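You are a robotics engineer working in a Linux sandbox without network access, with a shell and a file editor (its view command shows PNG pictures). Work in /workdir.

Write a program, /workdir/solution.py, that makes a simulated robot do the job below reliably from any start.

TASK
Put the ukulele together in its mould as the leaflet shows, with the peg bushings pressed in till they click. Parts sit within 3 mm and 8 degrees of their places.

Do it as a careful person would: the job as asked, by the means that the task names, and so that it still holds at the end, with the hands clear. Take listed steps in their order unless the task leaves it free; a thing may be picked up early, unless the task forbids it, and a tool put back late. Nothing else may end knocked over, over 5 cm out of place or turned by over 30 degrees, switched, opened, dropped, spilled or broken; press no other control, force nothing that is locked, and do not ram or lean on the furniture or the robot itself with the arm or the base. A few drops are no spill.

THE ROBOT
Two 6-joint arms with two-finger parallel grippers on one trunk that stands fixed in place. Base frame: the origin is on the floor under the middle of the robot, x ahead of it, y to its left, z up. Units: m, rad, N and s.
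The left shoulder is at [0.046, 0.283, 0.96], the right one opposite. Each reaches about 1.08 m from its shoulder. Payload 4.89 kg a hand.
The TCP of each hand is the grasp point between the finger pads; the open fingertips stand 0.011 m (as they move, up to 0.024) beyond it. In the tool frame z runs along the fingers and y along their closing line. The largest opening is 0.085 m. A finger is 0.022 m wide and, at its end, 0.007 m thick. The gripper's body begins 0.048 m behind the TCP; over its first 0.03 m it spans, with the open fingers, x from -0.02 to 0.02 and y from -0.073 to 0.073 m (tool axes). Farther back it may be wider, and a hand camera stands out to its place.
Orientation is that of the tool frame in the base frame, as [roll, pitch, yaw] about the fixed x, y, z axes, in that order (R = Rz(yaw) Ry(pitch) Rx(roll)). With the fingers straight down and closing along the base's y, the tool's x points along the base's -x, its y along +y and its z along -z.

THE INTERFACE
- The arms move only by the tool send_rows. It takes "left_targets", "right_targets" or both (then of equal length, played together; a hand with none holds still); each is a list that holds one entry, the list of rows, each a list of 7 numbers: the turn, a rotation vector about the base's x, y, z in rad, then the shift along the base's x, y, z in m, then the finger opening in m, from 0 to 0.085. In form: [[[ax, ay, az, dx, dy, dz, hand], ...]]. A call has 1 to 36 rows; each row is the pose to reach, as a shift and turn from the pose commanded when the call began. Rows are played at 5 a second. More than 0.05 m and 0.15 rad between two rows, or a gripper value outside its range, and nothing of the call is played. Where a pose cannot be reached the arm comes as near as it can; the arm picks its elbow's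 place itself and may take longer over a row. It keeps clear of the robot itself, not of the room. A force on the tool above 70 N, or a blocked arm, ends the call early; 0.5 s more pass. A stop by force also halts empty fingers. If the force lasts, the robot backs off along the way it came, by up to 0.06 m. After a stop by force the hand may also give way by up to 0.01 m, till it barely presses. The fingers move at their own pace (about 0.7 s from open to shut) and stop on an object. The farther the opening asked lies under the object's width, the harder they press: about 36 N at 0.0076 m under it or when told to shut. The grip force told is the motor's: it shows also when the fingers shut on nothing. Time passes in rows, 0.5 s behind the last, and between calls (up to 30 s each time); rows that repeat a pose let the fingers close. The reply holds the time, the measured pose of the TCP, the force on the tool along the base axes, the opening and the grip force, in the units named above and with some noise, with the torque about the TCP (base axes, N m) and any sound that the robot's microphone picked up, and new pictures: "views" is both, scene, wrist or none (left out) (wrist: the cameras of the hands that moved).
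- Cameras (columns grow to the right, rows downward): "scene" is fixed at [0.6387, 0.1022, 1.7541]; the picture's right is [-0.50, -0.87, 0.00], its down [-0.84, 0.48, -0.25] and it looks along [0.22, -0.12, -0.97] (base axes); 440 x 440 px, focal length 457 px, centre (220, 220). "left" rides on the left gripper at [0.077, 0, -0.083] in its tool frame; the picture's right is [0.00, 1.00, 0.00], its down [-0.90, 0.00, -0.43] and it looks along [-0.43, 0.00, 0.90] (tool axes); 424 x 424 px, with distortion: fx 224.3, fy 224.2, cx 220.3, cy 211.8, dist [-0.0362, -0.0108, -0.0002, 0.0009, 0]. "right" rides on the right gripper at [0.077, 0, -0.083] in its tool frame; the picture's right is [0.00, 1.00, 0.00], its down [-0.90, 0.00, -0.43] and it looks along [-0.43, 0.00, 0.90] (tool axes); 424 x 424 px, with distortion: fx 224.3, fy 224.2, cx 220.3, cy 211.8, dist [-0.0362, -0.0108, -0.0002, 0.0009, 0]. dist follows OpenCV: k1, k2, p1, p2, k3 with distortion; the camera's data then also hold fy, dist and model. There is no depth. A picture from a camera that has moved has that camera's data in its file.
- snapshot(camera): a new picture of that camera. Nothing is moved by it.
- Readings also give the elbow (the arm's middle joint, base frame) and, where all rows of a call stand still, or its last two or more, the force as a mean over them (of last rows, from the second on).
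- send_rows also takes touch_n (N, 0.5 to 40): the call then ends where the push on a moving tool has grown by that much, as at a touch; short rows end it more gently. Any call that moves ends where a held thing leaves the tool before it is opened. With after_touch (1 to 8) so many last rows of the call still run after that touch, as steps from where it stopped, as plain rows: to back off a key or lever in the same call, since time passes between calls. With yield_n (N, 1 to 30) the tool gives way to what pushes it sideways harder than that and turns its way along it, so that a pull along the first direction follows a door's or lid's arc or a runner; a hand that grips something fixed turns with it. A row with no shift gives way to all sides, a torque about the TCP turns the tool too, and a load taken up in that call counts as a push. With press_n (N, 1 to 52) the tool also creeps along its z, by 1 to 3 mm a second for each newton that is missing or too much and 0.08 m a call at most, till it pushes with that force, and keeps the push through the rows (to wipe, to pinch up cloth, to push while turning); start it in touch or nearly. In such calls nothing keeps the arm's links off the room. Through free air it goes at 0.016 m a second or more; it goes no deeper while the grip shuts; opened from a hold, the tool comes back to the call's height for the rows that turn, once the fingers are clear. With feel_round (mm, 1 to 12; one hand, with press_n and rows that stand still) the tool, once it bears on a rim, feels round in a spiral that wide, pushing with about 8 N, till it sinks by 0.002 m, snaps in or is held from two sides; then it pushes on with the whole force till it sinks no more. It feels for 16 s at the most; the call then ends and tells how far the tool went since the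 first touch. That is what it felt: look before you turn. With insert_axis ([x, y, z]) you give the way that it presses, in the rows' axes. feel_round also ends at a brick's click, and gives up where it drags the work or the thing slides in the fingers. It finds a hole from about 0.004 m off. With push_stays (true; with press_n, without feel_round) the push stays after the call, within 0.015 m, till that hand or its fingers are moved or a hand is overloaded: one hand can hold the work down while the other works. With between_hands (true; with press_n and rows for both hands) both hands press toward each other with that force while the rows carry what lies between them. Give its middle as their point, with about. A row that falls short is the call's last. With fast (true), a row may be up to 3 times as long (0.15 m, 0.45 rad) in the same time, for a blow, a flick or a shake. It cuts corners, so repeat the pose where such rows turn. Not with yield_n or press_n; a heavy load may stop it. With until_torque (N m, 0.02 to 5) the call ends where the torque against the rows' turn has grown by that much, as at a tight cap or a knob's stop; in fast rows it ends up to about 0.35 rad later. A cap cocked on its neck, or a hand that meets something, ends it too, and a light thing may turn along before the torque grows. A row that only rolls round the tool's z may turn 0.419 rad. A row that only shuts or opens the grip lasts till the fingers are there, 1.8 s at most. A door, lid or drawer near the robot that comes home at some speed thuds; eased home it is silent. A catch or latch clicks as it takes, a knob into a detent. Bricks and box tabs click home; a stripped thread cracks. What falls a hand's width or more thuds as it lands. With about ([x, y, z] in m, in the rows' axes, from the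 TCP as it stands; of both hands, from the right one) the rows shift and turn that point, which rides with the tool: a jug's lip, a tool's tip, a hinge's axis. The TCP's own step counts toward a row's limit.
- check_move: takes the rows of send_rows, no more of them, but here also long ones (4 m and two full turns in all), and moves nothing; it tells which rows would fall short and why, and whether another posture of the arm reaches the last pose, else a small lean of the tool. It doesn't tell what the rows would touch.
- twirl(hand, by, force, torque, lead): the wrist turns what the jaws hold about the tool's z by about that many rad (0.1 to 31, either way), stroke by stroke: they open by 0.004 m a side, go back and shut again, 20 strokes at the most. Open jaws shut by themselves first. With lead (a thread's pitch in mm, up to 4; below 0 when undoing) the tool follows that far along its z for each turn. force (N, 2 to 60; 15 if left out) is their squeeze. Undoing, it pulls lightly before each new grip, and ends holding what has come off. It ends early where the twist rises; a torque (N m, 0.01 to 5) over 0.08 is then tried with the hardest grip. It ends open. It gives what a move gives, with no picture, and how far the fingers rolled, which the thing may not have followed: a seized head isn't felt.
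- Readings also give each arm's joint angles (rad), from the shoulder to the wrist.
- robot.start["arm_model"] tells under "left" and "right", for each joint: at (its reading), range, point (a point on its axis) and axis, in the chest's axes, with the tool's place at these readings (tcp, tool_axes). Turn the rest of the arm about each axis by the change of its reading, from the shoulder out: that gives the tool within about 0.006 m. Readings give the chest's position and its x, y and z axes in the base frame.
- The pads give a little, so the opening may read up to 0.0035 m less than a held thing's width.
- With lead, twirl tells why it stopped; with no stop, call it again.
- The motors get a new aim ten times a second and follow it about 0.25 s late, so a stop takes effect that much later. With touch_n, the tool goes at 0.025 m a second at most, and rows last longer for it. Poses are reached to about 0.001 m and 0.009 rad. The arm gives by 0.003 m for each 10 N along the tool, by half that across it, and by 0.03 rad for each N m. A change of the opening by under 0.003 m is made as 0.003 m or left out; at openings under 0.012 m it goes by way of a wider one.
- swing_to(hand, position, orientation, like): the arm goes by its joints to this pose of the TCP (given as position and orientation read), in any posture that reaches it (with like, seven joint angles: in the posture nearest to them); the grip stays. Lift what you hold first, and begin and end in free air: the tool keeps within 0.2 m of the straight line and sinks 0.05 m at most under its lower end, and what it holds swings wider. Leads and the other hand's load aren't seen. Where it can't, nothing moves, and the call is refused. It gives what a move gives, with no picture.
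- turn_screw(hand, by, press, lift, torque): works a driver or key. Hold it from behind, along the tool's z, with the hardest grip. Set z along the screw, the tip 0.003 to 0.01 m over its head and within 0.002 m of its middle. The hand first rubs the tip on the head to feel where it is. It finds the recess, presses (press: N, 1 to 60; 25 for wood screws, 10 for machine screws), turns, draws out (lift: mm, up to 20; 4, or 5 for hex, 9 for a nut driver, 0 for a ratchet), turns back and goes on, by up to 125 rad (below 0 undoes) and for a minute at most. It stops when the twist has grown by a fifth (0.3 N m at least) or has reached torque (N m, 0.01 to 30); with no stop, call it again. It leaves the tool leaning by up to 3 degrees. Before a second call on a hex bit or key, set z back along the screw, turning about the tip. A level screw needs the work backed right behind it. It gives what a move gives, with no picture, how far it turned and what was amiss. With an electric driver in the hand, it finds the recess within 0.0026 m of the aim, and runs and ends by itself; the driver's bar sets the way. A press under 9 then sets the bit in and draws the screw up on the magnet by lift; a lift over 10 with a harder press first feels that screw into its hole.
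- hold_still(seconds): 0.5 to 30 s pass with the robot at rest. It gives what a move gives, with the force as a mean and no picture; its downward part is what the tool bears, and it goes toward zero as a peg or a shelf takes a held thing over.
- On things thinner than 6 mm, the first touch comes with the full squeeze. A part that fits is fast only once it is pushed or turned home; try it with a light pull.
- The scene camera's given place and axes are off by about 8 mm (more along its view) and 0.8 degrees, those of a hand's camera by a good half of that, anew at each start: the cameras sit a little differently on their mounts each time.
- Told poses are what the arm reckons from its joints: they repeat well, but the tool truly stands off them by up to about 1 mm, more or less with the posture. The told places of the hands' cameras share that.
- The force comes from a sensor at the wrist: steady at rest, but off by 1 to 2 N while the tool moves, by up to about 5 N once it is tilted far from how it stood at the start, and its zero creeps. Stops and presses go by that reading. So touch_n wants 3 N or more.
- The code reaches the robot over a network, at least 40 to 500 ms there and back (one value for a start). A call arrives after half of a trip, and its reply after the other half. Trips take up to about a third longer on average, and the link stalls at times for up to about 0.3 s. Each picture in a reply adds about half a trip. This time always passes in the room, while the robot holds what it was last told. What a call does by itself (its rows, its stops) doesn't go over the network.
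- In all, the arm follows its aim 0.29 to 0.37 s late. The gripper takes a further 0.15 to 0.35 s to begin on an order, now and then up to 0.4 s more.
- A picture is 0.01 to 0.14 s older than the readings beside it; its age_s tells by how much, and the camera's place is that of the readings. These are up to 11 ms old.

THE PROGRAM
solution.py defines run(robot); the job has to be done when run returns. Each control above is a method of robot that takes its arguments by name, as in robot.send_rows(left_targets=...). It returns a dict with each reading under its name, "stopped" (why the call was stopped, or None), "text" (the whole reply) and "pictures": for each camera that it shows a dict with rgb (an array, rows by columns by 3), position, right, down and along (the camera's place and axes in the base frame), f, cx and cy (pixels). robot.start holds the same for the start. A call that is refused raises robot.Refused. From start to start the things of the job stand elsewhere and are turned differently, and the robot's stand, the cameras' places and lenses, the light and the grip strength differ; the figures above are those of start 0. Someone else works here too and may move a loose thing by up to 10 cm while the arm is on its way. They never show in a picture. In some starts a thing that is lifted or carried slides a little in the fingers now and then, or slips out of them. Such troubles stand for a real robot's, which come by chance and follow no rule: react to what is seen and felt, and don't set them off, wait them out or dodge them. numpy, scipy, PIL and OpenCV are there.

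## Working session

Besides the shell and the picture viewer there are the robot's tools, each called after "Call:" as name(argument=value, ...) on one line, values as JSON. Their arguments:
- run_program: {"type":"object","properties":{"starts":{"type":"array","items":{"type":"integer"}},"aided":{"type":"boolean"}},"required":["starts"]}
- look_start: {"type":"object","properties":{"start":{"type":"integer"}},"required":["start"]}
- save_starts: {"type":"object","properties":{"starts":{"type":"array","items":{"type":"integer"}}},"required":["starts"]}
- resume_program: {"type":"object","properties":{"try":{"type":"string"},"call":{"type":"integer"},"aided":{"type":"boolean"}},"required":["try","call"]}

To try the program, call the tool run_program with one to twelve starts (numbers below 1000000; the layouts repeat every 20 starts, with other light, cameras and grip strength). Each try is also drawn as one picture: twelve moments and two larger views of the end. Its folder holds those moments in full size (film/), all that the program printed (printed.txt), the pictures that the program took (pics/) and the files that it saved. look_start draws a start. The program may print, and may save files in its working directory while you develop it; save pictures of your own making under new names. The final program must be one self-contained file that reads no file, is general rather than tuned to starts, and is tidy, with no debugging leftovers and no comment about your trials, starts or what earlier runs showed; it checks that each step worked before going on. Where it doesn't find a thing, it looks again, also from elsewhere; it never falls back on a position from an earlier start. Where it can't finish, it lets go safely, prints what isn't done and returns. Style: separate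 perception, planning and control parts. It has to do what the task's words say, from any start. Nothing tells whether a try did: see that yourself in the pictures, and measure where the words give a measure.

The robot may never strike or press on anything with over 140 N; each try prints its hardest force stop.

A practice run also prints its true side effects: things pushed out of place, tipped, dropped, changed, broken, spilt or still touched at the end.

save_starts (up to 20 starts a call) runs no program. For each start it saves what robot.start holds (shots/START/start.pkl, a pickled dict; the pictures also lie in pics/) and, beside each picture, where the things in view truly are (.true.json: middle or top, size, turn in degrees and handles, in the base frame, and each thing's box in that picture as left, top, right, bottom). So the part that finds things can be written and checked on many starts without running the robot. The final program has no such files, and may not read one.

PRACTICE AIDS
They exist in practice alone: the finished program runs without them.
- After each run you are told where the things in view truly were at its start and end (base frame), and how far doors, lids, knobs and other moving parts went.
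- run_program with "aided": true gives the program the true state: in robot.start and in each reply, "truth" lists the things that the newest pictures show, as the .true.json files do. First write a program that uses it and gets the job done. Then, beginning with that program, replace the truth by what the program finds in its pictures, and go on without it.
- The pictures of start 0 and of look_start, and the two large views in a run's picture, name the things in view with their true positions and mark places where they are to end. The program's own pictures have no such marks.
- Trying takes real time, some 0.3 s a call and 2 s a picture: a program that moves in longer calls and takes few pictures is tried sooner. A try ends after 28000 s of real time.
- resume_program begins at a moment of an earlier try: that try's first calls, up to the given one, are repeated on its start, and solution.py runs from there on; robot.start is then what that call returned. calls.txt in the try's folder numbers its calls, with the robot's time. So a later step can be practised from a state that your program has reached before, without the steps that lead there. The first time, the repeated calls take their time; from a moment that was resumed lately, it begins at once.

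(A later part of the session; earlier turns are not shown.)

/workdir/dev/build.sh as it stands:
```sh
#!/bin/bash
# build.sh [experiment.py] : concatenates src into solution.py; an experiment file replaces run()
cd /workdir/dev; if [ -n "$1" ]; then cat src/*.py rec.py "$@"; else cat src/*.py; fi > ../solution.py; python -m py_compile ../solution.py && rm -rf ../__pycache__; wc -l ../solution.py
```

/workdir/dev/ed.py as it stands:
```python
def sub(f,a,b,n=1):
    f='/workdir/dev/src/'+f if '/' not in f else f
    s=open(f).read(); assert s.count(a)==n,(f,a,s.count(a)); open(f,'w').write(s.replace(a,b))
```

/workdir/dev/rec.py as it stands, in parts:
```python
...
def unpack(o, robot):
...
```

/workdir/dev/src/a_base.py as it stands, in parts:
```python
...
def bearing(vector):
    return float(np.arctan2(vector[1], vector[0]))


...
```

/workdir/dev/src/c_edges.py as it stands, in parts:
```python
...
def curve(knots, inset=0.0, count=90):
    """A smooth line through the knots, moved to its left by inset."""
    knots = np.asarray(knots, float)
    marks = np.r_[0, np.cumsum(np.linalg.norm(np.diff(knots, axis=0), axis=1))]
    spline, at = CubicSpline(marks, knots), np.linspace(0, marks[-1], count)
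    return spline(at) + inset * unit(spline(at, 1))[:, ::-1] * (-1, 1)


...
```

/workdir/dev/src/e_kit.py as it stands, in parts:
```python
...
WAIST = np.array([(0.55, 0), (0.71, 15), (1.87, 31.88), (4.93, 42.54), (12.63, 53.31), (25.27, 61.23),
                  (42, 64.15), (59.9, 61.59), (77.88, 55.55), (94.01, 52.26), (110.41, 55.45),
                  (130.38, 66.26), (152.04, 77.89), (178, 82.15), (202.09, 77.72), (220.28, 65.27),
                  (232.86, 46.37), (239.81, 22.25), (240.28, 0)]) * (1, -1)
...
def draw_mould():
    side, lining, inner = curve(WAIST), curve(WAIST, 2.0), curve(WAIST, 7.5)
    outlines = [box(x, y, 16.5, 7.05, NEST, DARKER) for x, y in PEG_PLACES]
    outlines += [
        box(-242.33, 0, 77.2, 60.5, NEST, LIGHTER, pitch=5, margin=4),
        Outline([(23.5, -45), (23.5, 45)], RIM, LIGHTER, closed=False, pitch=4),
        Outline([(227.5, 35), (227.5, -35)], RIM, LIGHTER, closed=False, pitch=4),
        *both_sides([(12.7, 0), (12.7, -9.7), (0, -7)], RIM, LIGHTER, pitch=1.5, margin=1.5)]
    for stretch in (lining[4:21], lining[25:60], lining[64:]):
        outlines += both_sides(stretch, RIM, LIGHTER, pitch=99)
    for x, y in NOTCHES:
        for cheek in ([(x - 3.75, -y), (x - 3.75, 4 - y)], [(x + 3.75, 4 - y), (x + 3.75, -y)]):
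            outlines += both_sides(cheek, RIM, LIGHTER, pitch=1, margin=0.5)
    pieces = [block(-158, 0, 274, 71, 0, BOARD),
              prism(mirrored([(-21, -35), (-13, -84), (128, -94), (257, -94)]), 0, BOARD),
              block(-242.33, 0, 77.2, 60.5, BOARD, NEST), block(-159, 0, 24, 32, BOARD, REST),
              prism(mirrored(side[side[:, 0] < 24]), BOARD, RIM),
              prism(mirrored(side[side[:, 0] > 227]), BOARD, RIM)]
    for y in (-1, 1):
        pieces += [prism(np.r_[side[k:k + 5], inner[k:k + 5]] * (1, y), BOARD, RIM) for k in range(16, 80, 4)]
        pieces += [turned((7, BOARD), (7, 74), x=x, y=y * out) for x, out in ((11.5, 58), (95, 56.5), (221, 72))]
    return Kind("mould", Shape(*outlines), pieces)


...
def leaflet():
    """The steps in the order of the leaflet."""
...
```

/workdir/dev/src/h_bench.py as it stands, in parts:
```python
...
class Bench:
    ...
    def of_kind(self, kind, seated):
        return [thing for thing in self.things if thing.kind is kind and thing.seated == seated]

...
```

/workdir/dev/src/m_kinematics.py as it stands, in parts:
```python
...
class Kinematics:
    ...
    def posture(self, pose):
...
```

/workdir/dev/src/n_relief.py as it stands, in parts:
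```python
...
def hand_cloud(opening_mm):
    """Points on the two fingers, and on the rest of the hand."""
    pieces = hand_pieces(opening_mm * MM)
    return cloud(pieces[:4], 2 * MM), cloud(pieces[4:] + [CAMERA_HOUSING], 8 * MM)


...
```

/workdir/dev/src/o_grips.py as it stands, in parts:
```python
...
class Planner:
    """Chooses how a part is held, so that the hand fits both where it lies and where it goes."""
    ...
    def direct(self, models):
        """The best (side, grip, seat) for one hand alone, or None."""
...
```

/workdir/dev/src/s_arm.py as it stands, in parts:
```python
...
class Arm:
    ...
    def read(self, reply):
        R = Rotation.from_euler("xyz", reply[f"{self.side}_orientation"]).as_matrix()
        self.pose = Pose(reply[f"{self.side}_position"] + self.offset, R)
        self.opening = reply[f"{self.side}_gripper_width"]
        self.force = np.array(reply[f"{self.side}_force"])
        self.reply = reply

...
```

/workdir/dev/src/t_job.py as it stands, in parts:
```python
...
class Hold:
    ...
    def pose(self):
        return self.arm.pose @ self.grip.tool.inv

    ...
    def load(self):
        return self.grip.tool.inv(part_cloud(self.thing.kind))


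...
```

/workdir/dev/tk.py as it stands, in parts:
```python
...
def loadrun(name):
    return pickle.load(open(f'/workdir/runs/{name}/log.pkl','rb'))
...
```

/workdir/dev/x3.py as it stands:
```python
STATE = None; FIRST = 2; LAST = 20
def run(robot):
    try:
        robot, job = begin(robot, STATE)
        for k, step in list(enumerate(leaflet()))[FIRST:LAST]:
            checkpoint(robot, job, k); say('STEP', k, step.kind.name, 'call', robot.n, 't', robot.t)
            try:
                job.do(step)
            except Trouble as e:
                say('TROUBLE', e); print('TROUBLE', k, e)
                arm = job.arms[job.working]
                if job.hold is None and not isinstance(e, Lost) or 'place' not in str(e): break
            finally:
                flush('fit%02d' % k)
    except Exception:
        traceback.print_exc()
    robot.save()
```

Call:
run_program(starts=[22,37,31])

```text
start 22: the program ran to its end; ended at 32 s after 19 calls; force stops 0; side effects: none; picture: runs/015_start22/film.png
truly, at the start (base frame, m): short brace middle [1.008, 0.144, 0.746], turned -3.0 degrees; long brace middle [1.072, 0.089, 0.754], turned 8.0 degrees; soundboard middle [0.752, 0.24, 0.756], turned -94.0 degrees; ukulele neck middle [0.885, 0.194, 0.768], turned -90.0 degrees; fretboard middle [0.703, -0.128, 0.754], turned -87.0 degrees; bridge middle [0.702, 0.05, 0.744], turned -17.0 degrees; tuning peg middle [0.813, 0.055, 0.769], turned -90.0 degrees; bridge pin middle [0.777, 0.06, 0.759], turned -90.0 degrees; tuning peg middle [0.813, 0.013, 0.769], turned -90.0 degrees; tuning peg middle [0.813, -0.029, 0.769], turned -90.0 degrees; tuning peg middle [0.813, -0.071, 0.769], turned -90.0 degrees; string nut middle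 [0.777, -0.115, 0.756], turned 0.0 degrees; saddle middle [0.777, -0.2, 0.756], turned 0.0 degrees; peg bushing middle [0.806, -0.11, 0.759], turned -84.0 degrees; peg bushing middle [0.806, -0.157, 0.759], turned -111.0 degrees; peg bushing middle [0.817, -0.201, 0.759], turned -93.0 degrees
truly, at the end (base frame, m): short brace middle [1.008, 0.144, 0.746], turned -3.0 degrees; long brace middle [1.072, 0.089, 0.754], turned 8.0 degrees; soundboard middle [0.752, 0.24, 0.756], turned -94.0 degrees; ukulele neck middle [0.885, 0.194, 0.768], turned -90.0 degrees; fretboard middle [0.703, -0.128, 0.754], turned -87.0 degrees; bridge middle [0.702, 0.05, 0.744], turned -17.0 degrees; tuning peg middle [0.813, 0.055, 0.769], turned -90.0 degrees; bridge pin middle [0.777, 0.06, 0.759], turned -90.0 degrees; tuning peg middle [0.813, 0.013, 0.769], turned -90.0 degrees; bridge pin middle [0.777, 0.026, 0.759], turned -90.0 degrees; tuning peg middle [0.813, -0.029, 0.769], turned -90.0 degrees; bridge pin middle [0.777, -0.008, 0.759], turned -90.0 degrees; tuning peg middle [0.813, -0.071, 0.769], turned -90.0 degrees; bridge pin middle [0.777, -0.042, 0.759], turned -90.0 degrees; string nut middle [0.777, -0.115, 0.756], turned 0.0 degrees; saddle middle [0.777, -0.2, 0.756], turned 0.0 degrees
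Traceback (most recent call last):
  File "solution.py", line 1724, in run
    job.do(step)
    ~~~~~~^^^^^^
  File "solution.py", line 1613, in do
    side, grip, seat = plan
    ^^^^^^^^^^^^^^^^
TypeError: cannot unpack non-iterable NoneType object

start 37: the program ran to its end; ended at 32 s after 19 calls; force stops 0; side effects: none; picture: runs/015_start37/film.png
truly, at the start (base frame, m): short brace middle [1.001, 0.086, 0.746], turned 0.0 degrees; long brace middle [1.061, 0.094, 0.754], turned -5.0 degrees; soundboard middle [0.757, 0.241, 0.756], turned -90.0 degrees; ukulele neck middle [0.885, 0.194, 0.768], turned -90.0 degrees; fretboard middle [0.701, -0.131, 0.754], turned -90.0 degrees; bridge middle [0.692, 0.047, 0.744], turned -16.0 degrees; tuning peg middle [0.813, 0.055, 0.769], turned -90.0 degrees; bridge pin middle [0.777, 0.06, 0.759], turned -90.0 degrees; tuning peg middle [0.813, 0.013, 0.769], turned -90.0 degrees; bridge pin middle [0.777, 0.026, 0.759], turned -90.0 degrees; tuning peg middle [0.813, -0.029, 0.769], turned -90.0 degrees; bridge pin middle [0.777, -0.008, 0.759], turned -90.0 degrees; tuning peg middle [0.813, -0.071, 0.769], turned -90.0 degrees; bridge pin middle [0.777, -0.042, 0.759], turned -90.0 degrees; string nut middle [0.777, -0.115, 0.756], turned 0.0 degrees; saddle middle [0.777, -0.2, 0.756], turned 0.0 degrees
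truly, at the end (base frame, m): short brace middle [1.001, 0.086, 0.746], turned 0.0 degrees; long brace middle [1.061, 0.094, 0.754], turned -5.0 degrees; soundboard middle [0.757, 0.241, 0.756], turned -90.0 degrees; ukulele neck middle [0.885, 0.194, 0.768], turned -90.0 degrees; fretboard middle [0.701, -0.131, 0.754], turned -90.0 degrees; bridge middle [0.692, 0.047, 0.744], turned -16.0 degrees; tuning peg middle [0.813, 0.055, 0.769], turned -90.0 degrees; bridge pin middle [0.777, 0.06, 0.759], turned -90.0 degrees; tuning peg middle [0.813, 0.013, 0.769], turned -90.0 degrees; bridge pin middle [0.777, 0.026, 0.759], turned -90.0 degrees; tuning peg middle [0.813, -0.029, 0.769], turned -90.0 degrees; bridge pin middle [0.777, -0.008, 0.759], turned -90.0 degrees; tuning peg middle [0.813, -0.071, 0.769], turned -90.0 degrees; bridge pin middle [0.777, -0.042, 0.759], turned -90.0 degrees; string nut middle [0.777, -0.115, 0.756], turned 0.0 degrees; saddle middle [0.777, -0.2, 0.756], turned 0.0 degrees
Traceback (most recent call last):
  File "solution.py", line 1724, in run
    job.do(step)
    ~~~~~~^^^^^^
  File "solution.py", line 1613, in do
    side, grip, seat = plan
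    ^^^^^^^^^^^^^^^^
TypeError: cannot unpack non-iterable NoneType object

start 31: the program ran to its end; ended at 35 s after 19 calls; force stops 0; side effects: none; picture: runs/015_start31/film.png
truly, at the start (base frame, m): short brace middle [1.023, 0.145, 0.753], turned -6.0 degrees; long brace middle [1.08, 0.134, 0.746], turned -1.0 degrees; soundboard middle [0.757, 0.241, 0.756], turned -90.0 degrees; ukulele neck middle [0.885, 0.194, 0.768], turned -90.0 degrees; fretboard middle [0.701, -0.131, 0.754], turned -90.0 degrees; bridge middle [0.679, 0.044, 0.744], turned 21.0 degrees; tuning peg middle [0.813, 0.055, 0.769], turned -90.0 degrees; bridge pin middle [0.777, 0.06, 0.759], turned -90.0 degrees; tuning peg middle [0.813, 0.013, 0.769], turned -90.0 degrees; bridge pin middle [0.777, 0.026, 0.759], turned -90.0 degrees; tuning peg middle [0.813, -0.029, 0.769], turned -90.0 degrees; bridge pin middle [0.777, -0.008, 0.759], turned -90.0 degrees; tuning peg middle [0.813, -0.071, 0.769], turned -90.0 degrees; bridge pin middle [0.777, -0.042, 0.759], turned -90.0 degrees; string nut middle [0.777, -0.115, 0.756], turned 0.0 degrees; saddle middle [0.777, -0.2, 0.756], turned 0.0 degrees
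truly, at the end (base frame, m): short brace middle [1.023, 0.145, 0.753], turned -6.0 degrees; long brace middle [1.08, 0.134, 0.746], turned -1.0 degrees; soundboard middle [0.757, 0.241, 0.756], turned -90.0 degrees; ukulele neck middle [0.885, 0.194, 0.768], turned -90.0 degrees; fretboard middle [0.701, -0.131, 0.754], turned -90.0 degrees; bridge middle [0.679, 0.044, 0.744], turned 21.0 degrees; tuning peg middle [0.813, 0.055, 0.769], turned -90.0 degrees; bridge pin middle [0.777, 0.06, 0.759], turned -90.0 degrees; tuning peg middle [0.813, 0.013, 0.769], turned -90.0 degrees; bridge pin middle [0.777, 0.026, 0.759], turned -90.0 degrees; tuning peg middle [0.813, -0.029, 0.769], turned -90.0 degrees; bridge pin middle [0.777, -0.008, 0.759], turned -90.0 degrees; tuning peg middle [0.813, -0.071, 0.769], turned -90.0 degrees; bridge pin middle [0.777, -0.042, 0.759], turned -90.0 degrees; string nut middle [0.777, -0.115, 0.756], turned 0.0 degrees; saddle middle [0.777, -0.2, 0.756], turned 0.0 degrees
Traceback (most recent call last):
  File "solution.py", line 1724, in run
    job.do(step)
    ~~~~~~^^^^^^
  File "solution.py", line 1613, in do
    side, grip, seat = plan
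    ^^^^^^^^^^^^^^^^
TypeError: cannot unpack non-iterable NoneType object
```

```bash
cd /workdir/dev; cat t4.py; python - <<'E'
from ed import sub
sub('e_kit.py','side, lining, inner = curve(WAIST), curve(WAIST, 2.0), curve(WAIST, 7.5)','side, lining, inner = curve(WAIST, 3.0), curve(WAIST, 2.0), curve(WAIST, 7.5)')
E
cat > t5.py <<'E'
from tk import *
exec(open('rec.py').read())
def loadjob(fn):
    n,o=pickle.load(open(fn,'rb')); return unpack(o,None)
if __name__=='__main__':
  for fn in sys.argv[1:]:
    job=loadjob(fn); models={s:a.model for s,a in job.arms.items()}
    for k,step in list(enumerate(leaflet()))[2:]:
        host, thing = job.bench.of_kind(step.host, True)[0], job.bench.of_kind(step.kind, False)[0]
        t=time.time(); plan=Planner(job.bench, thing, step, host.pose).direct(models)
        if plan is None: print(k,step.kind.name,None); thing.pose=host.pose@step.seat; thing.seated=True; continue
        side,grip,seat=plan; T=seat@grip.tool
        print(k,step.kind.name,side,'lean %.0f az %.0f'%(np.degrees(np.arccos(-T.R[2,2])),np.degrees(bearing(T.R[:,2]))),'spin %.2f'%models[side].posture(T)[5],'pinch',np.round(grip.pinch.point,1),'low %.1f'%(1e3*(T(hand_cloud(round(grip.pinch.width))[0])[:,2].min()-seat.p[2])),'%.1fs'%(time.time()-t))
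        thing.pose=seat; thing.seated=True
E
python t5.py ../runs/015_start22/state02.pkl ../runs/015_start31/state02.pkl
```

```text
from tk import *
import time
for name in sys.argv[1:]:
    pics,mould=surveyset(name); print('==',name); start,_=loadrun(name); t=time.time()
    B=Bench(mould); B.take_stock(pics); print(time.time()-t,[k.name for k in B.SEARCH_ORDER if B.missing(k)])
    for th in B.things:
        if 'brace' in th.kind.name: print(th.kind.name,th.middle*1e3,th.pose.R[:,1],th.pose.R[:,2])
    models={s:Kinematics(start,s) for s in('left','right')}
    for st in leaflet():
        t=time.time(); th=B.of_kind(st.kind,False)[0]; host=B.of_kind(st.host,True)[0].pose
        pl=Planner(B,th,st,host); r=pl.direct(models)
        if r:
            side,g,seat=r; a,b=th.pose@g.tool,seat@g.tool
            print(st.kind.name,side,np.round(g.pinch.point),round(g.pinch.width),'lean',round(np.arccos(-b.R[2,2])/DEG),'awk',round(g.awkwardness,1),'az',round(bearing(ahead(a))/DEG),round(bearing(ahead(b))/DEG),'spin',round(models[side].posture(a)[5],2),round(models[side].posture(b)[5],2),'t',round(time.time()-t,1), 'low',round((g.tool(hand_cloud(round(g.pinch.width))[0])[:,2].min())*1e3,1))
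        else: print(st.kind.name,None); seat=pl.seats[0]
        th.pose,th.seated=seat,True
2 soundboard left lean 38 az -26 spin -3.02 pinch [33.8 24.1  1.2] low -6.8 0.4s
3 tuning peg left lean 22 az -60 spin -2.06 pinch [ 0  0 20] low 13.0 0.3s
4 tuning peg left lean 26 az -30 spin -2.63 pinch [ 0  0 20] low 13.0 0.2s
5 tuning peg left lean 22 az -30 spin -2.67 pinch [ 0  0 20] low 13.0 0.2s
6 tuning peg left lean 22 az -30 spin -2.67 pinch [ 0  0 20] low 13.0 0.2s
7 neck left lean 42 az -90 spin -1.60 pinch [-100.     0.    46.1] low 36.1 0.1s
8 peg bushing left lean 26 az -30 spin -2.63 pinch [0.  0.  8.2] low 4.7 0.2s
9 peg bushing left lean 34 az -30 spin -2.64 pinch [0.  0.  8.2] low 4.7 0.2s
10 peg bushing left lean 26 az -30 spin -2.67 pinch [0.  0.  8.2] low 4.7 0.1s
11 peg bushing left lean 26 az -30 spin -2.67 pinch [0.  0.  8.2] low 4.7 0.2s
12 fretboard left lean 42 az -90 spin -1.60 pinch [-20   0   3] low -0.2 0.3s
13 bridge right lean 26 az -0 spin -3.00 pinch [0.  0.  5.5] low 1.3 0.2s
14 nut left lean 18 az -0 spin 3.03 pinch [0.  0.  7.3] low 4.3 0.1s
15 saddle right lean 26 az -0 spin -2.99 pinch [0.  0.  8.8] low 5.2 0.1s
16 bridge pin right lean 26 az -30 spin -2.47 pinch [ 0.   0.  25.5] low 20.5 0.2s
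17 bridge pin right lean 26 az -30 spin -2.46 pinch [ 0.   0.  25.5] low 20.5 0.1s
18 bridge pin right lean 26 az -15 spin -2.74 pinch [ 0.   0.  25.5] low 20.5 0.2s
19 bridge pin right lean 26 az -15 spin -2.73 pinch [ 0.   0.  25.5] low 20.5 0.3s
2 soundboard left lean 38 az -26 spin -3.02 pinch [33.8 24.1  1.2] low -6.8 0.2s
3 tuning peg left lean 26 az -45 spin -2.35 pinch [ 0  0 20] low 13.0 0.2s
4 tuning peg left lean 26 az -15 spin -2.91 pinch [ 0  0 20] low 13.0 0.5s
5 tuning peg left lean 22 az -30 spin -2.67 pinch [ 0  0 20] low 13.0 0.2s
6 tuning peg left lean 22 az -30 spin -2.67 pinch [ 0  0 20] low 13.0 0.3s
7 neck left lean 42 az -90 spin -1.60 pinch [-100.     0.    46.1] low 36.1 0.1s
8 peg bushing left lean 26 az -30 spin -2.63 pinch [0.  0.  8.2] low 4.7 0.2s
9 peg bushing left lean 26 az -30 spin -2.63 pinch [0.  0.  8.2] low 4.7 0.1s
10 peg bushing left lean 26 az -30 spin -2.68 pinch [0.  0.  8.2] low 4.7 0.1s
11 peg bushing left lean 26 az -30 spin -2.68 pinch [0.  0.  8.2] low 4.7 0.2s
12 fretboard left lean 38 az -90 spin -1.63 pinch [-20   0   3] low -0.2 0.1s
13 bridge right lean 26 az -0 spin -3.00 pinch [0.  0.  5.5] low 1.3 0.1s
14 nut left lean 26 az -0 spin 3.03 pinch [0.  0.  7.3] low 4.3 0.1s
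15 saddle right lean 26 az -0 spin -3.00 pinch [0.  0.  8.8] low 5.2 0.1s
16 bridge pin right lean 26 az -30 spin -2.47 pinch [ 0.   0.  25.5] low 20.5 0.2s
17 bridge pin right lean 26 az -30 spin -2.46 pinch [ 0.   0.  25.5] low 20.5 0.2s
18 bridge pin right lean 26 az -30 spin -2.46 pinch [ 0.   0.  25.5] low 20.5 0.2s
19 bridge pin right lean 26 az -15 spin -2.74 pinch [ 0.   0.  25.5] low 20.5 0.2s
```

```bash
cd /workdir/dev; ./build.sh x3.py
```

```text
1733 ../solution.py
```

Call:
run_program(starts=[22,37,31])

```text
start 22: the program ran to its end; ended at 502 s after 185 calls; force stops 0; side effects: none; picture: runs/016_start22/film.png
truly, at the start (base frame, m): short brace middle [1.008, 0.144, 0.746], turned -3.0 degrees; long brace middle [1.072, 0.089, 0.754], turned 8.0 degrees; soundboard middle [0.752, 0.24, 0.756], turned -94.0 degrees; ukulele neck middle [0.885, 0.194, 0.768], turned -90.0 degrees; fretboard middle [0.703, -0.128, 0.754], turned -87.0 degrees; bridge middle [0.702, 0.05, 0.744], turned -17.0 degrees; tuning peg middle [0.813, 0.055, 0.769], turned -90.0 degrees; bridge pin middle [0.777, 0.06, 0.759], turned -90.0 degrees; tuning peg middle [0.813, 0.013, 0.769], turned -90.0 degrees; tuning peg middle [0.813, -0.029, 0.769], turned -90.0 degrees; tuning peg middle [0.813, -0.071, 0.769], turned -90.0 degrees; string nut middle [0.777, -0.115, 0.756], turned 0.0 degrees; saddle middle [0.777, -0.2, 0.756], turned 0.0 degrees; peg bushing middle [0.806, -0.11, 0.759], turned -84.0 degrees; peg bushing middle [0.806, -0.157, 0.759], turned -111.0 degrees; peg bushing middle [0.817, -0.201, 0.759], turned -93.0 degrees
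truly, at the end (base frame, m): short brace middle [1.008, 0.144, 0.746], turned -3.0 degrees; long brace middle [1.072, 0.089, 0.754], turned 8.0 degrees; soundboard middle [0.961, -0.125, 0.808], turned -90.0 degrees; ukulele neck middle [0.96, 0.135, 0.789], turned -90.0 degrees; fretboard middle [0.703, -0.128, 0.754], turned -87.0 degrees; bridge middle [0.702, 0.05, 0.744], turned -17.0 degrees; tuning peg middle [0.975, 0.256, 0.791], turned -90.0 degrees; bridge pin middle [0.777, 0.06, 0.759], turned -90.0 degrees; tuning peg middle [0.975, 0.219, 0.791], turned -90.0 degrees; tuning peg middle [0.945, 0.219, 0.791], turned -90.0 degrees; tuning peg middle [0.943, 0.256, 0.802], turned 87.0 degrees; string nut middle [0.777, -0.115, 0.756], turned 0.0 degrees; saddle middle [0.777, -0.2, 0.756], turned 0.0 degrees; peg bushing middle [0.975, 0.256, 0.816], turned -69.0 degrees; peg bushing middle [0.945, 0.256, 0.816], turned -118.0 degrees; peg bushing middle [0.817, -0.201, 0.759], turned -93.0 degrees
TROUBLE 9 stopped in row 6 (left hand): the held thing left the tool; the commanded pose is now the measured one

start 37: the program ran to its end; ended at 278 s after 127 calls; force stops 1, the hardest at 70 N; side effects: uke neck is still touched; picture: runs/016_start37/film.png
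truly, at the start (base frame, m): short brace middle [1.001, 0.086, 0.746], turned 0.0 degrees; long brace middle [1.061, 0.094, 0.754], turned -5.0 degrees; soundboard middle [0.757, 0.241, 0.756], turned -90.0 degrees; ukulele neck middle [0.885, 0.194, 0.768], turned -90.0 degrees; fretboard middle [0.701, -0.131, 0.754], turned -90.0 degrees; bridge middle [0.692, 0.047, 0.744], turned -16.0 degrees; tuning peg middle [0.813, 0.055, 0.769], turned -90.0 degrees; bridge pin middle [0.777, 0.06, 0.759], turned -90.0 degrees; tuning peg middle [0.813, 0.013, 0.769], turned -90.0 degrees; bridge pin middle [0.777, 0.026, 0.759], turned -90.0 degrees; tuning peg middle [0.813, -0.029, 0.769], turned -90.0 degrees; bridge pin middle [0.777, -0.008, 0.759], turned -90.0 degrees; tuning peg middle [0.813, -0.071, 0.769], turned -90.0 degrees; bridge pin middle [0.777, -0.042, 0.759], turned -90.0 degrees; string nut middle [0.777, -0.115, 0.756], turned 0.0 degrees; saddle middle [0.777, -0.2, 0.756], turned 0.0 degrees
truly, at the end (base frame, m): short brace middle [1.001, 0.086, 0.746], turned 0.0 degrees; long brace middle [1.061, 0.094, 0.754], turned -5.0 degrees; soundboard middle [0.96, -0.126, 0.808], turned -90.0 degrees; ukulele neck middle [0.959, 0.131, 0.835], turned -90.0 degrees; fretboard middle [0.701, -0.131, 0.754], turned -90.0 degrees; bridge middle [0.692, 0.047, 0.744], turned -16.0 degrees; bridge pin middle [0.777, 0.06, 0.759], turned -90.0 degrees; bridge pin middle [0.777, 0.026, 0.759], turned -90.0 degrees; tuning peg middle [0.945, 0.219, 0.791], turned -90.0 degrees; bridge pin middle [0.777, -0.008, 0.759], turned -90.0 degrees; tuning peg middle [0.945, 0.256, 0.791], turned -89.0 degrees; bridge pin middle [0.777, -0.042, 0.759],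 turned -90.0 degrees; string nut middle [0.777, -0.115, 0.756], turned 0.0 degrees; saddle middle [0.777, -0.2, 0.756], turned 0.0 degrees; peg bushing middle [0.813, -0.104, 0.759], turned -119.0 degrees; peg bushing middle [0.822, -0.158, 0.759], turned -87.0 degrees
TROUBLE 7 stopped in row 3 (left hand): the force on the tool passed its limit at 70 N (the readings are from after the stop); the commanded pose is now the measured one

start 31: the program ran to its end; ended at 280 s after 132 calls; force stops 0; side effects: none; picture: runs/016_start31/film.png
truly, at the start (base frame, m): short brace middle [1.023, 0.145, 0.753], turned -6.0 degrees; long brace middle [1.08, 0.134, 0.746], turned -1.0 degrees; soundboard middle [0.757, 0.241, 0.756], turned -90.0 degrees; ukulele neck middle [0.885, 0.194, 0.768], turned -90.0 degrees; fretboard middle [0.701, -0.131, 0.754], turned -90.0 degrees; bridge middle [0.679, 0.044, 0.744], turned 21.0 degrees; tuning peg middle [0.813, 0.055, 0.769], turned -90.0 degrees; bridge pin middle [0.777, 0.06, 0.759], turned -90.0 degrees; tuning peg middle [0.813, 0.013, 0.769], turned -90.0 degrees; bridge pin middle [0.777, 0.026, 0.759], turned -90.0 degrees; tuning peg middle [0.813, -0.029, 0.769], turned -90.0 degrees; bridge pin middle [0.777, -0.008, 0.759], turned -90.0 degrees; tuning peg middle [0.813, -0.071, 0.769], turned -90.0 degrees; bridge pin middle [0.777, -0.042, 0.759], turned -90.0 degrees; string nut middle [0.777, -0.115, 0.756], turned 0.0 degrees; saddle middle [0.777, -0.2, 0.756], turned 0.0 degrees
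truly, at the end (base frame, m): short brace middle [1.023, 0.145, 0.753], turned -6.0 degrees; long brace middle [1.08, 0.134, 0.746], turned -1.0 degrees; soundboard middle [0.96, -0.126, 0.808], turned -90.0 degrees; ukulele neck middle [0.96, 0.133, 0.816], turned -90.0 degrees; fretboard middle [0.701, -0.131, 0.754], turned -90.0 degrees; bridge middle [0.679, 0.044, 0.744], turned 21.0 degrees; bridge pin middle [0.777, 0.06, 0.759], turned -90.0 degrees; tuning peg middle [0.945, 0.257, 0.791], turned -89.0 degrees; bridge pin middle [0.777, 0.026, 0.759], turned -90.0 degrees; tuning peg middle [0.945, 0.22, 0.791], turned -90.0 degrees; bridge pin middle [0.777, -0.008, 0.759], turned -90.0 degrees; bridge pin middle [0.777, -0.042, 0.759], turned -90.0 degrees; string nut middle [0.777, -0.115, 0.756], turned 0.0 degrees; saddle middle [0.777, -0.2, 0.756], turned 0.0 degrees; peg bushing middle [0.803, -0.119, 0.759], turned -96.0 degrees; peg bushing middle [0.807, -0.165, 0.759], turned -96.0 degrees
TROUBLE 7 stopped in row 3 (left hand): the held thing left the tool; the commanded pose is now the measured one
```

```bash
cd /workdir; grep -v '^   ! ' runs/016_start22/trace.txt | cut -c1-150; echo ----; sed -n '/STEP 7/,$p' runs/016_start37/trace.txt| cut -c1-200; echo ----;  sed -n '/STEP 7/,$p' runs/016_start31/trace.txt| cut -c1-200
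```

```text
missing []
STEP 2 soundboard call 19 t 33.4
   relocate [-0.14  0.31 -0.4  -0.56 -2.26 -1.13] sd [0.04 0.04 0.05 1.1  0.68 0.58] m1.00 n368
   feel 4 asked -11.4 went [  0.1   0.  -10.9] False F [ 1.1 -0.5  0.8] w 0.0792
   fingers 0.0 67.2 F [ 1.1 -0.8  3.5]
   measure_held [ 0.36  0.14  0.01  1.   -4.13 -5.44] sd [0.08 0.08 0.2  3.93 4.31 1.18] m0.88 n77
   measure_host [-0.09  0.46 -0.07 -0.28  0.27 -0.11] sd [0.13 0.2  0.4  2.52 1.95 1.46] m1.00 n60
   settle 3 [-0.44  0.08 -0.08  0.03  0.08 -0.17]
   feel 4 asked -13.7 went [ -0.2  -0.1 -12.3] False F [ 2.2 -1.   2.6] w 0.0672
   fingers 73.2 73.2 F [ 1.7 -1.   0.8]
   measure_seated [-0.27  0.63 -0.9  -1.91 -1.83  2.83] sd [0.08 0.08 0.08 1.75 1.19 1.07] m0.96 n220
   measure_host [0. 0. 0. 0. 0. 0.] sd [1.2  1.2  0.6  2.62 2.62 5.24] m0.00 n0
STEP 3 tuning peg call 37 t 83.4
   relocate [-0.27  0.39  0.16  0.01  0.06  0.  ] sd [0.12 0.1  0.42 1.7  1.72 0.  ] m0.88 n58
   feel 4 asked -17.5 went [  0.2  -0.1 -18.1] False F [ 1.  -1.   0.3] w 0.0223
   settle 2 [ 0.06 -0.2   0.4 ]
   fingers 0.0 12.7 F [ 0.8 -0.3  0.1]
   measure_held [ 0.12  0.04  0.02  0.72 -5.22  0.01] sd [0.17 0.2  0.39 6.79 7.64 8.73] m0.70 n20
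   measure_host [-0.32  0.32 -0.08 -0.08 -0.15  0.67] sd [0.08 0.07 0.24 2.53 2.53 1.97] m1.00 n101
   settle 7 [ 0.16  0.1  -0.23 -0.22  0.11 -0.3 ]
   feel 4 asked -14.1 went [ 0.2  0.1 -1.7] True F [ 0.5 -0.7  0.8] w 0.0127
   round (1,) went [ -0.3  -0.4 -10.7] F [0.4 0.2 1.8] dt 3.4
   fingers 18.7 18.4 F [0.6 0.4 0.4]
   measure_seated [-0.32  0.07  0.15 -0.26  0.32  0.  ] sd [0.09 0.07 0.46 4.39 4.59 0.  ] m0.84 n58
   measure_host [-0.29  0.11 -0.08 -0.06 -0.05 -0.4 ] sd [0.09 0.1  0.26 2.56 2.56 2.57] m1.00 n81
STEP 4 tuning peg call 59 t 117.3
   relocate [ 0.34 -0.27  0.13  0.03 -0.02  0.  ] sd [0.1  0.1  0.43 1.73 1.73 0.  ] m0.79 n56
   feel 4 asked -18.0 went [  0.3   0.  -18.3] False F [ 0.2 -0.4 -0.6] w 0.0223
   settle 3 [-0.29  0.08 -0.19]
   fingers 0.0 12.4 F [ 0.9 -0.1 -0.7]
   measure_held [ 0.21 -0.24 -0.02  2.66 -2.64 -0.01] sd [ 0.17  0.21  0.39  7.04 10.71  8.73] m0.60 n20
   measure_host [-0.6  -0.22 -0.11 -0.2  -0.09  0.06] sd [0.1  0.09 0.29 2.57 2.57 2.4 ] m1.00 n64
   settle 0 [ 0.01 -0.11 -0.54  0.   -0.11 -0.56]
   feel 4 asked -14.1 went [-0.1 -0.1 -1.5] True F [-1.   0.2  1.8] w 0.0124
   round (1,) went [  0.   -0.2 -10.5] F [-4.2  1.  10.6] dt 17.9
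   fingers 18.4 18.4 F [-1.2 -0.3  1.6]
   measure_seated [ 0.82 -0.11  0.3  -0.    0.2   0.  ] sd [0.09 0.09 0.47 5.02 4.98 0.  ] m1.00 n56
   measure_host [-0.88 -0.43 -0.03 -0.17 -0.   -0.67] sd [0.1  0.1  0.29 2.59 2.57 2.67] m1.00 n50
STEP 5 tuning peg call 76 t 166.7
   relocate [-0.04  0.02  0.05 -0.18  0.    0.  ] sd [0.09 0.13 0.42 1.72 1.7  0.  ] m0.71 n56
   feel 4 asked -15.1 went [  0.7   0.3 -15.1] False F [ 0.7 -0.8  1.1] w 0.0223
   settle 3 [ 0.35 -0.06 -0.09]
   fingers 0.0 12.7 F [ 0.5 -0.4  1. ]
   measure_held [-0.38  0.09 -0.03 -2.08  1.71 -0.  ] sd [0.22 0.23 0.39 7.35 8.89 8.73] m0.52 n21
   measure_host [-0.42  0.51 -0.14  0.09 -0.07 -0.06] sd [0.09 0.08 0.39 2.59 2.59 2.69] m0.94 n50
   settle 5 [ 0.04 -0.11 -0.06  0.18 -0.1  -0.09]
   feel 4 asked -14.1 went [-0.3  0.  -2.5] True F [ 1.1 -0.1  0.2] w 0.0127
   round (1,) went [ -0.1   0.  -10.3] F [ 0.  -1.8  8.1] dt 18.0
   fingers 18.7 18.4 F [ 0.6 -0.4  0.4]
   measure_seated [-0.42  0.23  0.11 -0.97  0.29  0.  ] sd [0.09 0.13 0.47 4.4  4.34 0.  ] m0.75 n55
   measure_host [-0.34  0.25 -0.02 -0.01 -0.02 -0.39] sd [0.13 0.11 0.39 2.58 2.6  3.31] m0.92 n36
STEP 6 tuning peg call 98 t 221.4
   relocate [-0.24  0.36  0.04 -0.24  0.13  0.  ] sd [0.09 0.14 0.42 1.73 1.72 0.  ] m0.71 n55
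   feel 4 asked -15.9 went [  0.4  -0.1 -15.7] False F [ 0.5 -0.8  0.9] w 0.0223
   settle 0 [ 0.02  0.1  -0.3 ]
   fingers 0.0 12.7 F [ 0.4 -1.5  1. ]
   measure_held [ 0.13 -0.26 -0.04  2.57 -6.57 -0.  ] sd [0.2  0.23 0.39 7.4  7.39 8.73] m0.70 n20
   measure_host [-0.3   0.29 -0.06 -0.09  0.03 -0.19] sd [0.09 0.07 0.25 2.59 2.54 2.59] m0.98 n58
   settle 2 [-0.26  0.02 -0.14 -0.03  0.03 -0.17]
   feel 4 asked -14.1 went [ 0.1  0.  -1.9] True F [ 0.8 -0.7  0.6] w 0.0127
   round (1,) went [ -0.4  -0.7 -10.5] F [-0.7  1.9  7.1] dt 18.3
   fingers 18.7 18.4 F [ 0.  -0.3  0.7]
   measure_seated [ 0.29 -0.01  0.16 -1.74  1.13  0.  ] sd [0.09 0.14 0.48 4.53 4.44 0.  ] m0.85 n53
   measure_host [-0.33  0.1  -0.01 -0.11 -0.02 -0.27] sd [0.11 0.09 0.28 2.61 2.56 3.  ] m1.00 n36
STEP 7 neck call 113 t 263.9
   relocate [ 0.08  0.12 -0.16 -1.96  5.29  0.92] sd [0.07 0.12 0.16 5.57 1.3  0.37] m0.85 n434
   feel 4 asked 0.0 went [0.1 0.1 0.2] False F [ 0.8 -0.8 -0.4] w 0.0544
   fingers 0.0 40.800000000000004 F [ 1.3 -1.2 -0.3]
   measure_held [-0.36 -0.08 -0.08 -2.4  -7.5   2.87] sd [0.33 0.06 0.24 6.57 4.53 0.94] m0.84 n101
   measure_host [-0.    0.1   0.17  0.06 -0.1   1.28] sd [1.2  0.16 0.32 2.61 2.61 2.67] m0.95 n22
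   settle 1 [-0.25 -0.07 -0.33]
   feel 4 asked -56.1 went [ -0.2  -0.1 -54.8] False F [ 1.5 -1.2 -0.1] w 0.0408
   fingers 46.8 46.800000000000004 F [ 1.4 -0.7 -0.4]
   measure_seated [ 0.54  0.04 -0.02  0.88  2.26  1.12] sd [0.12 0.11 0.22 4.79 1.75 0.64] m0.84 n237
   measure_host [ 0.   -0.24  0.38 -0.05  0.54 -0.99] sd [1.2  0.13 0.29 2.51 2.23 1.04] m1.00 n106
STEP 8 peg bushing call 128 t 294.5
   relocate [ 0.14 -0.03  0.14 -0.02 -0.02  0.  ] sd [0.09 0.09 0.42 1.74 1.74 0.  ] m1.00 n45
   feel 4 asked -9.9 went [ 0.1  0.2 -9.4] False F [ 1.4 -0.4  0. ] w 0.0199
   fingers 0.0 12.7 F [ 1.  -0.5 -0.1]
   measure_held [ 0.52 -0.04 -0.01  0.21 -1.5   0.02] sd [ 0.14  0.11  0.38  8.71 13.87  8.72] m1.00 n27
   measure_host [-0.83  0.48 -0.11  0.08  0.08  1.43] sd [0.17 0.1  0.3  2.58 2.48 1.39] m0.82 n80
   settle 2 [-0.21 -0.13  0.17]
   feel 4 asked -23.6 went [  0.8   0.5 -16.4] True F [-0.1 -0.9  2.2] w 0.0127
   round (1,) went [ 0.1  0.1 -0.2] F [ 0.2 -0.6  8.6] dt 17.4
   round (1,) went [0.1 0.  0. ] F [ 0.  -0.5  8.3] dt 16.9
   measure_held [-0.05 -0.02 -0.04 -0.08 -1.59  0.05] sd [ 0.14  0.11  0.39  8.71 13.85  8.72] m0.96 n27
   measure_host [-0.59  0.42  0.01 -0.01 -0.02  0.08] sd [0.17 0.11 0.3  2.58 2.5  1.53] m0.82 n78
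   settle 0 [-0.22  0.03 -0.2 ]
   feel 4 asked -23.6 went [  0.4  -0.7 -16. ] True F [ 0.  -0.4  1.6] w 0.0127
   round (2,) went [-0.3 -0.4 -0.3] F [1.3 0.8 7.6] dt 17.4
   round (2,) went [-3.3 -0.6 -4.7] F [3.6 4.1 9.7] dt 16.9
   fingers 18.7 18.700000000000003 F [ 0.5 -0.3  1. ]
   feel 32 asked -19.6 went [ 0.2 -0.3 -7.5] False F [-1.  -0.7 19.2] w 0.0079
   measure_seated [-1.13  0.01  0.2  -0.16 -0.24  0.  ] sd [0.11 0.11 0.48 5.23 5.23 0.  ] m1.00 n31
   measure_host [-0.74 -0.13 -0.07  0.06  0.18  2.38] sd [0.2  0.16 0.36 2.59 2.55 1.78] m0.81 n67
STEP 9 peg bushing call 155 t 404.0
   relocate [ 0.02 -0.12 -0.01  0.    0.    0.  ] sd [0.17 0.17 0.43 1.75 1.75 0.  ] m0.51 n45
   feel 4 asked -9.9 went [ 0.1 -0.2 -9.7] False F [ 1.3 -0.9  0.3] w 0.0192
   fingers 0.0 12.4 F [ 1.2 -1.1  0.4]
   measure_held [ 0.7  -0.05  0.   -0.09 -0.17  0.06] sd [ 0.09  0.09  0.38  8.7  13.7   8.71] m1.00 n28
   measure_host [-0.19 -0.02 -0.55 -0.25  0.59  1.96] sd [0.16 0.11 0.34 2.58 1.64 0.74] m0.87 n188
   settle 5 [-0.02  0.15 -0.09]
   feel 4 asked -23.6 went [ -0.3   0.1 -15.1] True F [ 1.1 -1.   1.3] w 0.0124
   round (1,) went [-0.3 -0.1 -0.3] F [2.3 0.5 7.5] dt 17.3
   round (1,) went [-0.2 -0.3  0. ] F [ 1.6 -0.2  8.1] dt 17.0
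   measure_held [-0.02  0.    0.01 -0.08 -0.18 -0.08] sd [ 0.08  0.09  0.38  8.7  13.68  8.71] m1.00 n28
   measure_host [-0.34 -0.43 -0.6  -0.14  0.42  3.25] sd [0.14 0.1  0.3  2.57 1.58 0.66] m0.86 n192
   settle 2 [-0.2   0.06  0.06]
   feel 4 asked -23.6 went [  0.    0.2 -15. ] True F [ 1.4 -1.1  2. ] w 0.0124
   round (2,) went [-1.4 -0.8 -4.8] F [ 2.2 -0.2  6.5] dt 17.4
   fingers 18.4 18.4 F [ 1.5 -0.8 -0.8]
   feel 32 asked -19.6 went [ 0.5  0.4 -5.7] False F [-0.1 -0.8 22.9] w 0.0072
TROUBLE stopped in row 6 (left hand): the held thing left the tool; the commanded pose is now the measured one
----
STEP 7 neck call 111 t 228.5
   relocate [-0.46 -0.1  -0.45  0.01  1.86  1.04] sd [0.07 0.12 0.15 5.45 1.3  0.35] m0.85 n434
   feel 4 asked 0.0 went [ 0.   0.1 -0.1] False F [-0.3  0.7 -1.7] w 0.0536
   fingers 0.0 40.4 F [-0.2  0.6 -1.5]
   measure_held [ 0.24 -0.07 -0.08  0.75 -0.92  0.8 ] sd [0.3  0.04 0.21 6.07 3.34 0.66] m0.92 n112
   measure_host [ 0.    0.05 -0.35  0.   -0.02  0.16] sd [1.2  0.16 0.31 2.61 2.61 4.99] m1.00 n20
   settle 1 [ 0.25 -0.04 -0.47]
   feel 4 asked -56.1 went [  0.3   0.7 -11. ] True F [-0.5  1.8 -3.1] w 0.0404
   ! the left tool went since the first touch: [0.0002, 0.0003, -0.0012]
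   round (1,) went [  0.    3.9 -14.4] F [-2.7  2.8  5.3] dt 18.9
   ! the left tool went since the first touch: [-0.0014, -0.0002, -0.0125] stopped in row 2 (left hand): it sank and bears again, or is held from two sides; the commanded pose is now the measured one
   round (1,) went [ -1.3  -0.3 -12.5] F [-0.4 -0.7 -3.5] dt 6.6
   ! stops so far: 1, the hardest at 70 N stopped in row 3 (left hand): the force on the tool passed its limit at 70 N (the readings are from after the stop); the commanded pose is now the measured on
TROUBLE stopped in row 3 (left hand): the force on the tool passed its limit at 70 N (the readings are from after the stop); the commanded pose is now the measured one
----
STEP 7 neck call 106 t 223.1
   relocate [ 0.42 -0.36 -0.13  0.3   5.13 -2.83] sd [0.07 0.12 0.15 5.55 1.28 0.36] m0.86 n430
   feel 4 asked 0.0 went [0.  0.  0.1] False F [1.3 1.  0.9] w 0.0542
   fingers 0.0 40.9 F [0.8 0.6 0.9]
   measure_held [ 0.1  -0.17 -0.33  2.76 -0.43 -7.27] sd [0.31 0.05 0.24 6.45 4.55 0.91] m0.90 n100
   measure_host [-0.   -0.08  0.19 -0.01 -0.03 -0.1 ] sd [1.2  0.16 0.31 2.61 2.61 4.97] m1.00 n20
   settle 2 [-0.34  0.1  -0.38]
   feel 4 asked -56.1 went [  0.5   0.8 -12.4] True F [0.5 1.2 0.2] w 0.0409
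   ! the left tool went since the first touch: [0.0004, -0.0008, -0.0197] stopped in row 2 (left hand): it sank and bears again, or is held from two sides; the commanded pose is now the measured one
   round (1,) went [  1.    2.8 -28.4] F [ 0.5 -0.3 -1. ] dt 5.6
   ! the left tool went since the first touch: [-0.0004, -0.0017, -0.0144] stopped in row 2 (left hand): it sank and bears again, or is held from two sides; the commanded pose is now the measured one
   round (1,) went [ -0.4  -1.8 -15.3] F [1.2 0.3 1.7] dt 4.2
   measure_held [  0.86  -0.     0.04  -5.21 -17.31   0.08] sd [0.33 0.05 0.21 6.81 4.32 0.83] m0.88 n98
   measure_host [-0.    0.08  0.35  0.18  0.09  3.95] sd [1.2  0.16 0.32 2.6  2.61 1.42] m0.96 n27
   settle 2 [ 0.17 -0.01 -0.02]
   feel 4 asked -56.1 went [  0.    0.6 -11.7] True F [1.2 0.6 0.1] w 0.0409
   ! the left tool went since the first touch: [-0.0009, 0.0003, -0.0183] stopped in row 2 (left hand): it sank and bears again, or is held from two sides; the commanded pose is now the measured one
   round (2,) went [ -0.3   4.3 -27.6] F [ 1.3 -0.2 -1.2] dt 5.8
   ! the left tool went since the first touch: [-0.0001, -0.0015, -0.0068] stopped in row 2 (left hand): it sank and bears again, or is held from two sides; the commanded pose is now the measured one
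   round (2,) went [-0.2 -1.6 -7.3] F [ 1.4 -0.4 -1.6] dt 2.4
   ! stopped in row 3 (left hand): the held thing left the tool; the commanded pose is now the measured one
TROUBLE stopped in row 3 (left hand): the held thing left the tool; the commanded pose is now the measured one
```

View /workdir/runs/016_start22/fit07.png

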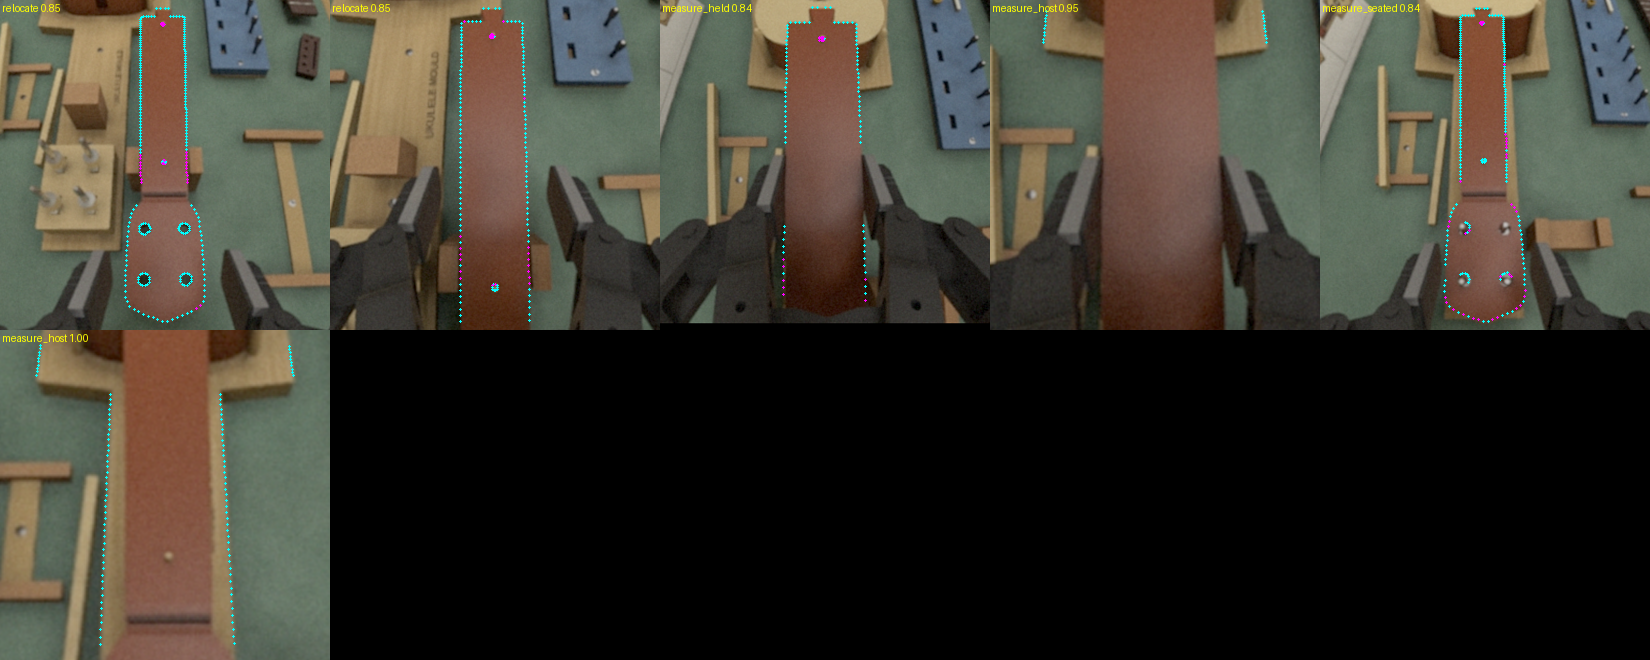

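```bash
cd /workdir; sed -n '/STEP 8/,$p' runs/016_start22/trace.txt | grep '^   ! ' | cut -c1-250; ls runs/016_start22/film; cd dev; cat > q1.py <<'E'
from tk import *
start,log=loadrun('016_start22')
for i,(m,kw,r) in enumerate(log):
    if (146<=i<=155 or i>176) and m=='send_rows':
        rows=np.array((kw.get('left_targets') or kw.get('right_targets'))[0])
        print(i+1,len(rows),'t',r['t'],np.array(r['left_position'])*1e3,r['left_orientation'],r['left_force'],r['left_torque'],r['left_gripper_width'],r['left_gripper_force'],'rows',rows[-1,3:]*1e3,(r['stopped'] or '')[:30])
E
python q1.py
```

```text
   ! the left tool went since the first touch: [0.0, 0.0001, -0.0001]
   ! the left tool went since the first touch: [0.0001, 0.0, 0.0]
   ! the left tool went since the first touch: [-0.0007, -0.0006, -0.0002]
   ! the left tool went since the first touch: [-0.0031, -0.0005, -0.0045]
   ! the left tool went since the first touch: [-0.0005, -0.0002, -0.0001]
   ! the left tool went since the first touch: [-0.0002, -0.0003, 0.0]
   ! the left tool went since the first touch: [-0.0015, -0.0006, -0.0048]
   ! stopped in row 6 (left hand): the held thing left the tool; the commanded pose is now the measured one
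00_0s.png
01_21s.png
02_61s.png
03_78s.png
04_101s.png
05_123s.png
06_176s.png
07_217s.png
08_290s.png
09_353s.png
10_447s.png
11_502s.png
147 2 t 376.1 [974.4 256.9 835.2] [-3.133, -0.457, -0.546] [1.3, 0.8, 7.6] [0.13, -0.06, 0.09] 0.0127 37.5 rows [0. 0. 0. 0.] 
148 2 t 393.0 [971.1 256.3 830.5] [-3.131, -0.445, -0.543] [3.6, 4.1, 9.7] [0.18, -0.02, 0.09] 0.0127 38.0 rows [0. 0. 0. 0.] 
149 2 t 395.0 [971.2 256.5 830.8] [-3.131, -0.445, -0.543] [0.5, -0.3, 1.0] [0.1, 0.09, 0.07] 0.0187 0.0 rows [ 0.   0.   0.  18.7] 
150 2 t 396.1 [969.  253.7 839.7] [3.136, -0.438, -0.529] [1.1, -0.5, 0.0] [0.1, 0.1, 0.05] 0.0187 0.0 rows [ 0.    0.   14.82 18.7 ] 
151 6 t 398.1 [974.9 258.4 840.7] [3.136, -0.438, -0.529] [0.6, -0.8, 0.5] [0.1, 0.08, 0.08] 0.0076 0.0 rows [5.57 4.16 1.   8.  ] 
152 10 t 400.8 [975.1 258.1 833.2] [3.138, -0.447, -0.53] [-1.0, -0.7, 19.2] [0.08, 0.17, 0.1] 0.0079 2.8 rows [  0.    0.  -19.6   8. ] 
153 2 t 402.0 [974.8 258.  840.6] [3.14, -0.435, -0.531] [0.4, -0.2, 0.5] [0.06, 0.05, 0.06] 0.0072 0.0 rows [ 0.   0.  19.6  8. ] 
154 6 t 404.0 [955.8 269.3 856.1] [3.14, -0.435, -0.531] [1.5, -0.9, 0.4] [0.16, 0.19, 0.07] 0.0072 0.0 rows [-18.89  11.28  15.26   8.  ] 
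156 19 t 409.4 [ 787.2 -137.5  800.8] [3.128, -0.583, -0.765] [1.1, -0.9, 0.7] [0.16, 0.13, 0.07] 0.0192 0.1 rows [-168.49 -406.73  -55.41   19.4 ] 
178 12 t 474.2 [941.5 260.  835. ] [3.124, -0.581, -0.77] [1.4, -1.1, 2.0] [0.2, 0.19, 0.07] 0.0124 37.4 rows [  0.    0.  -23.6   0. ] stopped in row 11 (left hand):
179 2 t 491.6 [940.1 259.2 830.2] [3.133, -0.583, -0.787] [2.2, -0.2, 6.5] [0.08, 0.05, 0.04] 0.0124 38.1 rows [0. 0. 0. 0.] 
180 2 t 493.5 [940.1 259.2 830.4] [3.133, -0.583, -0.789] [1.5, -0.8, -0.8] [0.06, 0.11, 0.03] 0.0184 0.0 rows [ 0.   0.   0.  18.4] 
181 2 t 494.7 [939.1 258.7 838.6] [3.133, -0.583, -0.772] [1.7, -1.3, -0.3] [0.15, 0.15, 0.06] 0.0184 0.0 rows [ 0.    0.   12.71 18.4 ] 
182 6 t 496.6 [941.8 260.2 838.8] [3.133, -0.583, -0.772] [1.0, -1.3, -0.1] [0.17, 0.09, 0.1] 0.0089 0.0 rows [2.08 1.42 0.56 8.  ] 
183 10 t 499.4 [942.3 260.6 833.1] [3.135, -0.588, -0.775] [-0.1, -0.8, 22.9] [0.06, 0.13, 0.05] 0.0072 16.6 rows [  0.    0.  -19.6   8. ] 
184 2 t 500.6 [941.7 260.  838.5] [3.127, -0.574, -0.768] [1.5, -1.5, -1.9] [0.19, 0.03, 0.09] 0.0076 16.7 rows [ 0.   0.  19.6  8. ] 
185 6 t 502.3 [926.2 275.6 856.3] [3.128, -0.581, -0.77] [1.6, -1.3, -0.5] [0.14, 0.13, 0.05] 0.0019 0.0 rows [-15.46  15.65  16.42   8.  ] stopped in row 6 (left hand): 
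```

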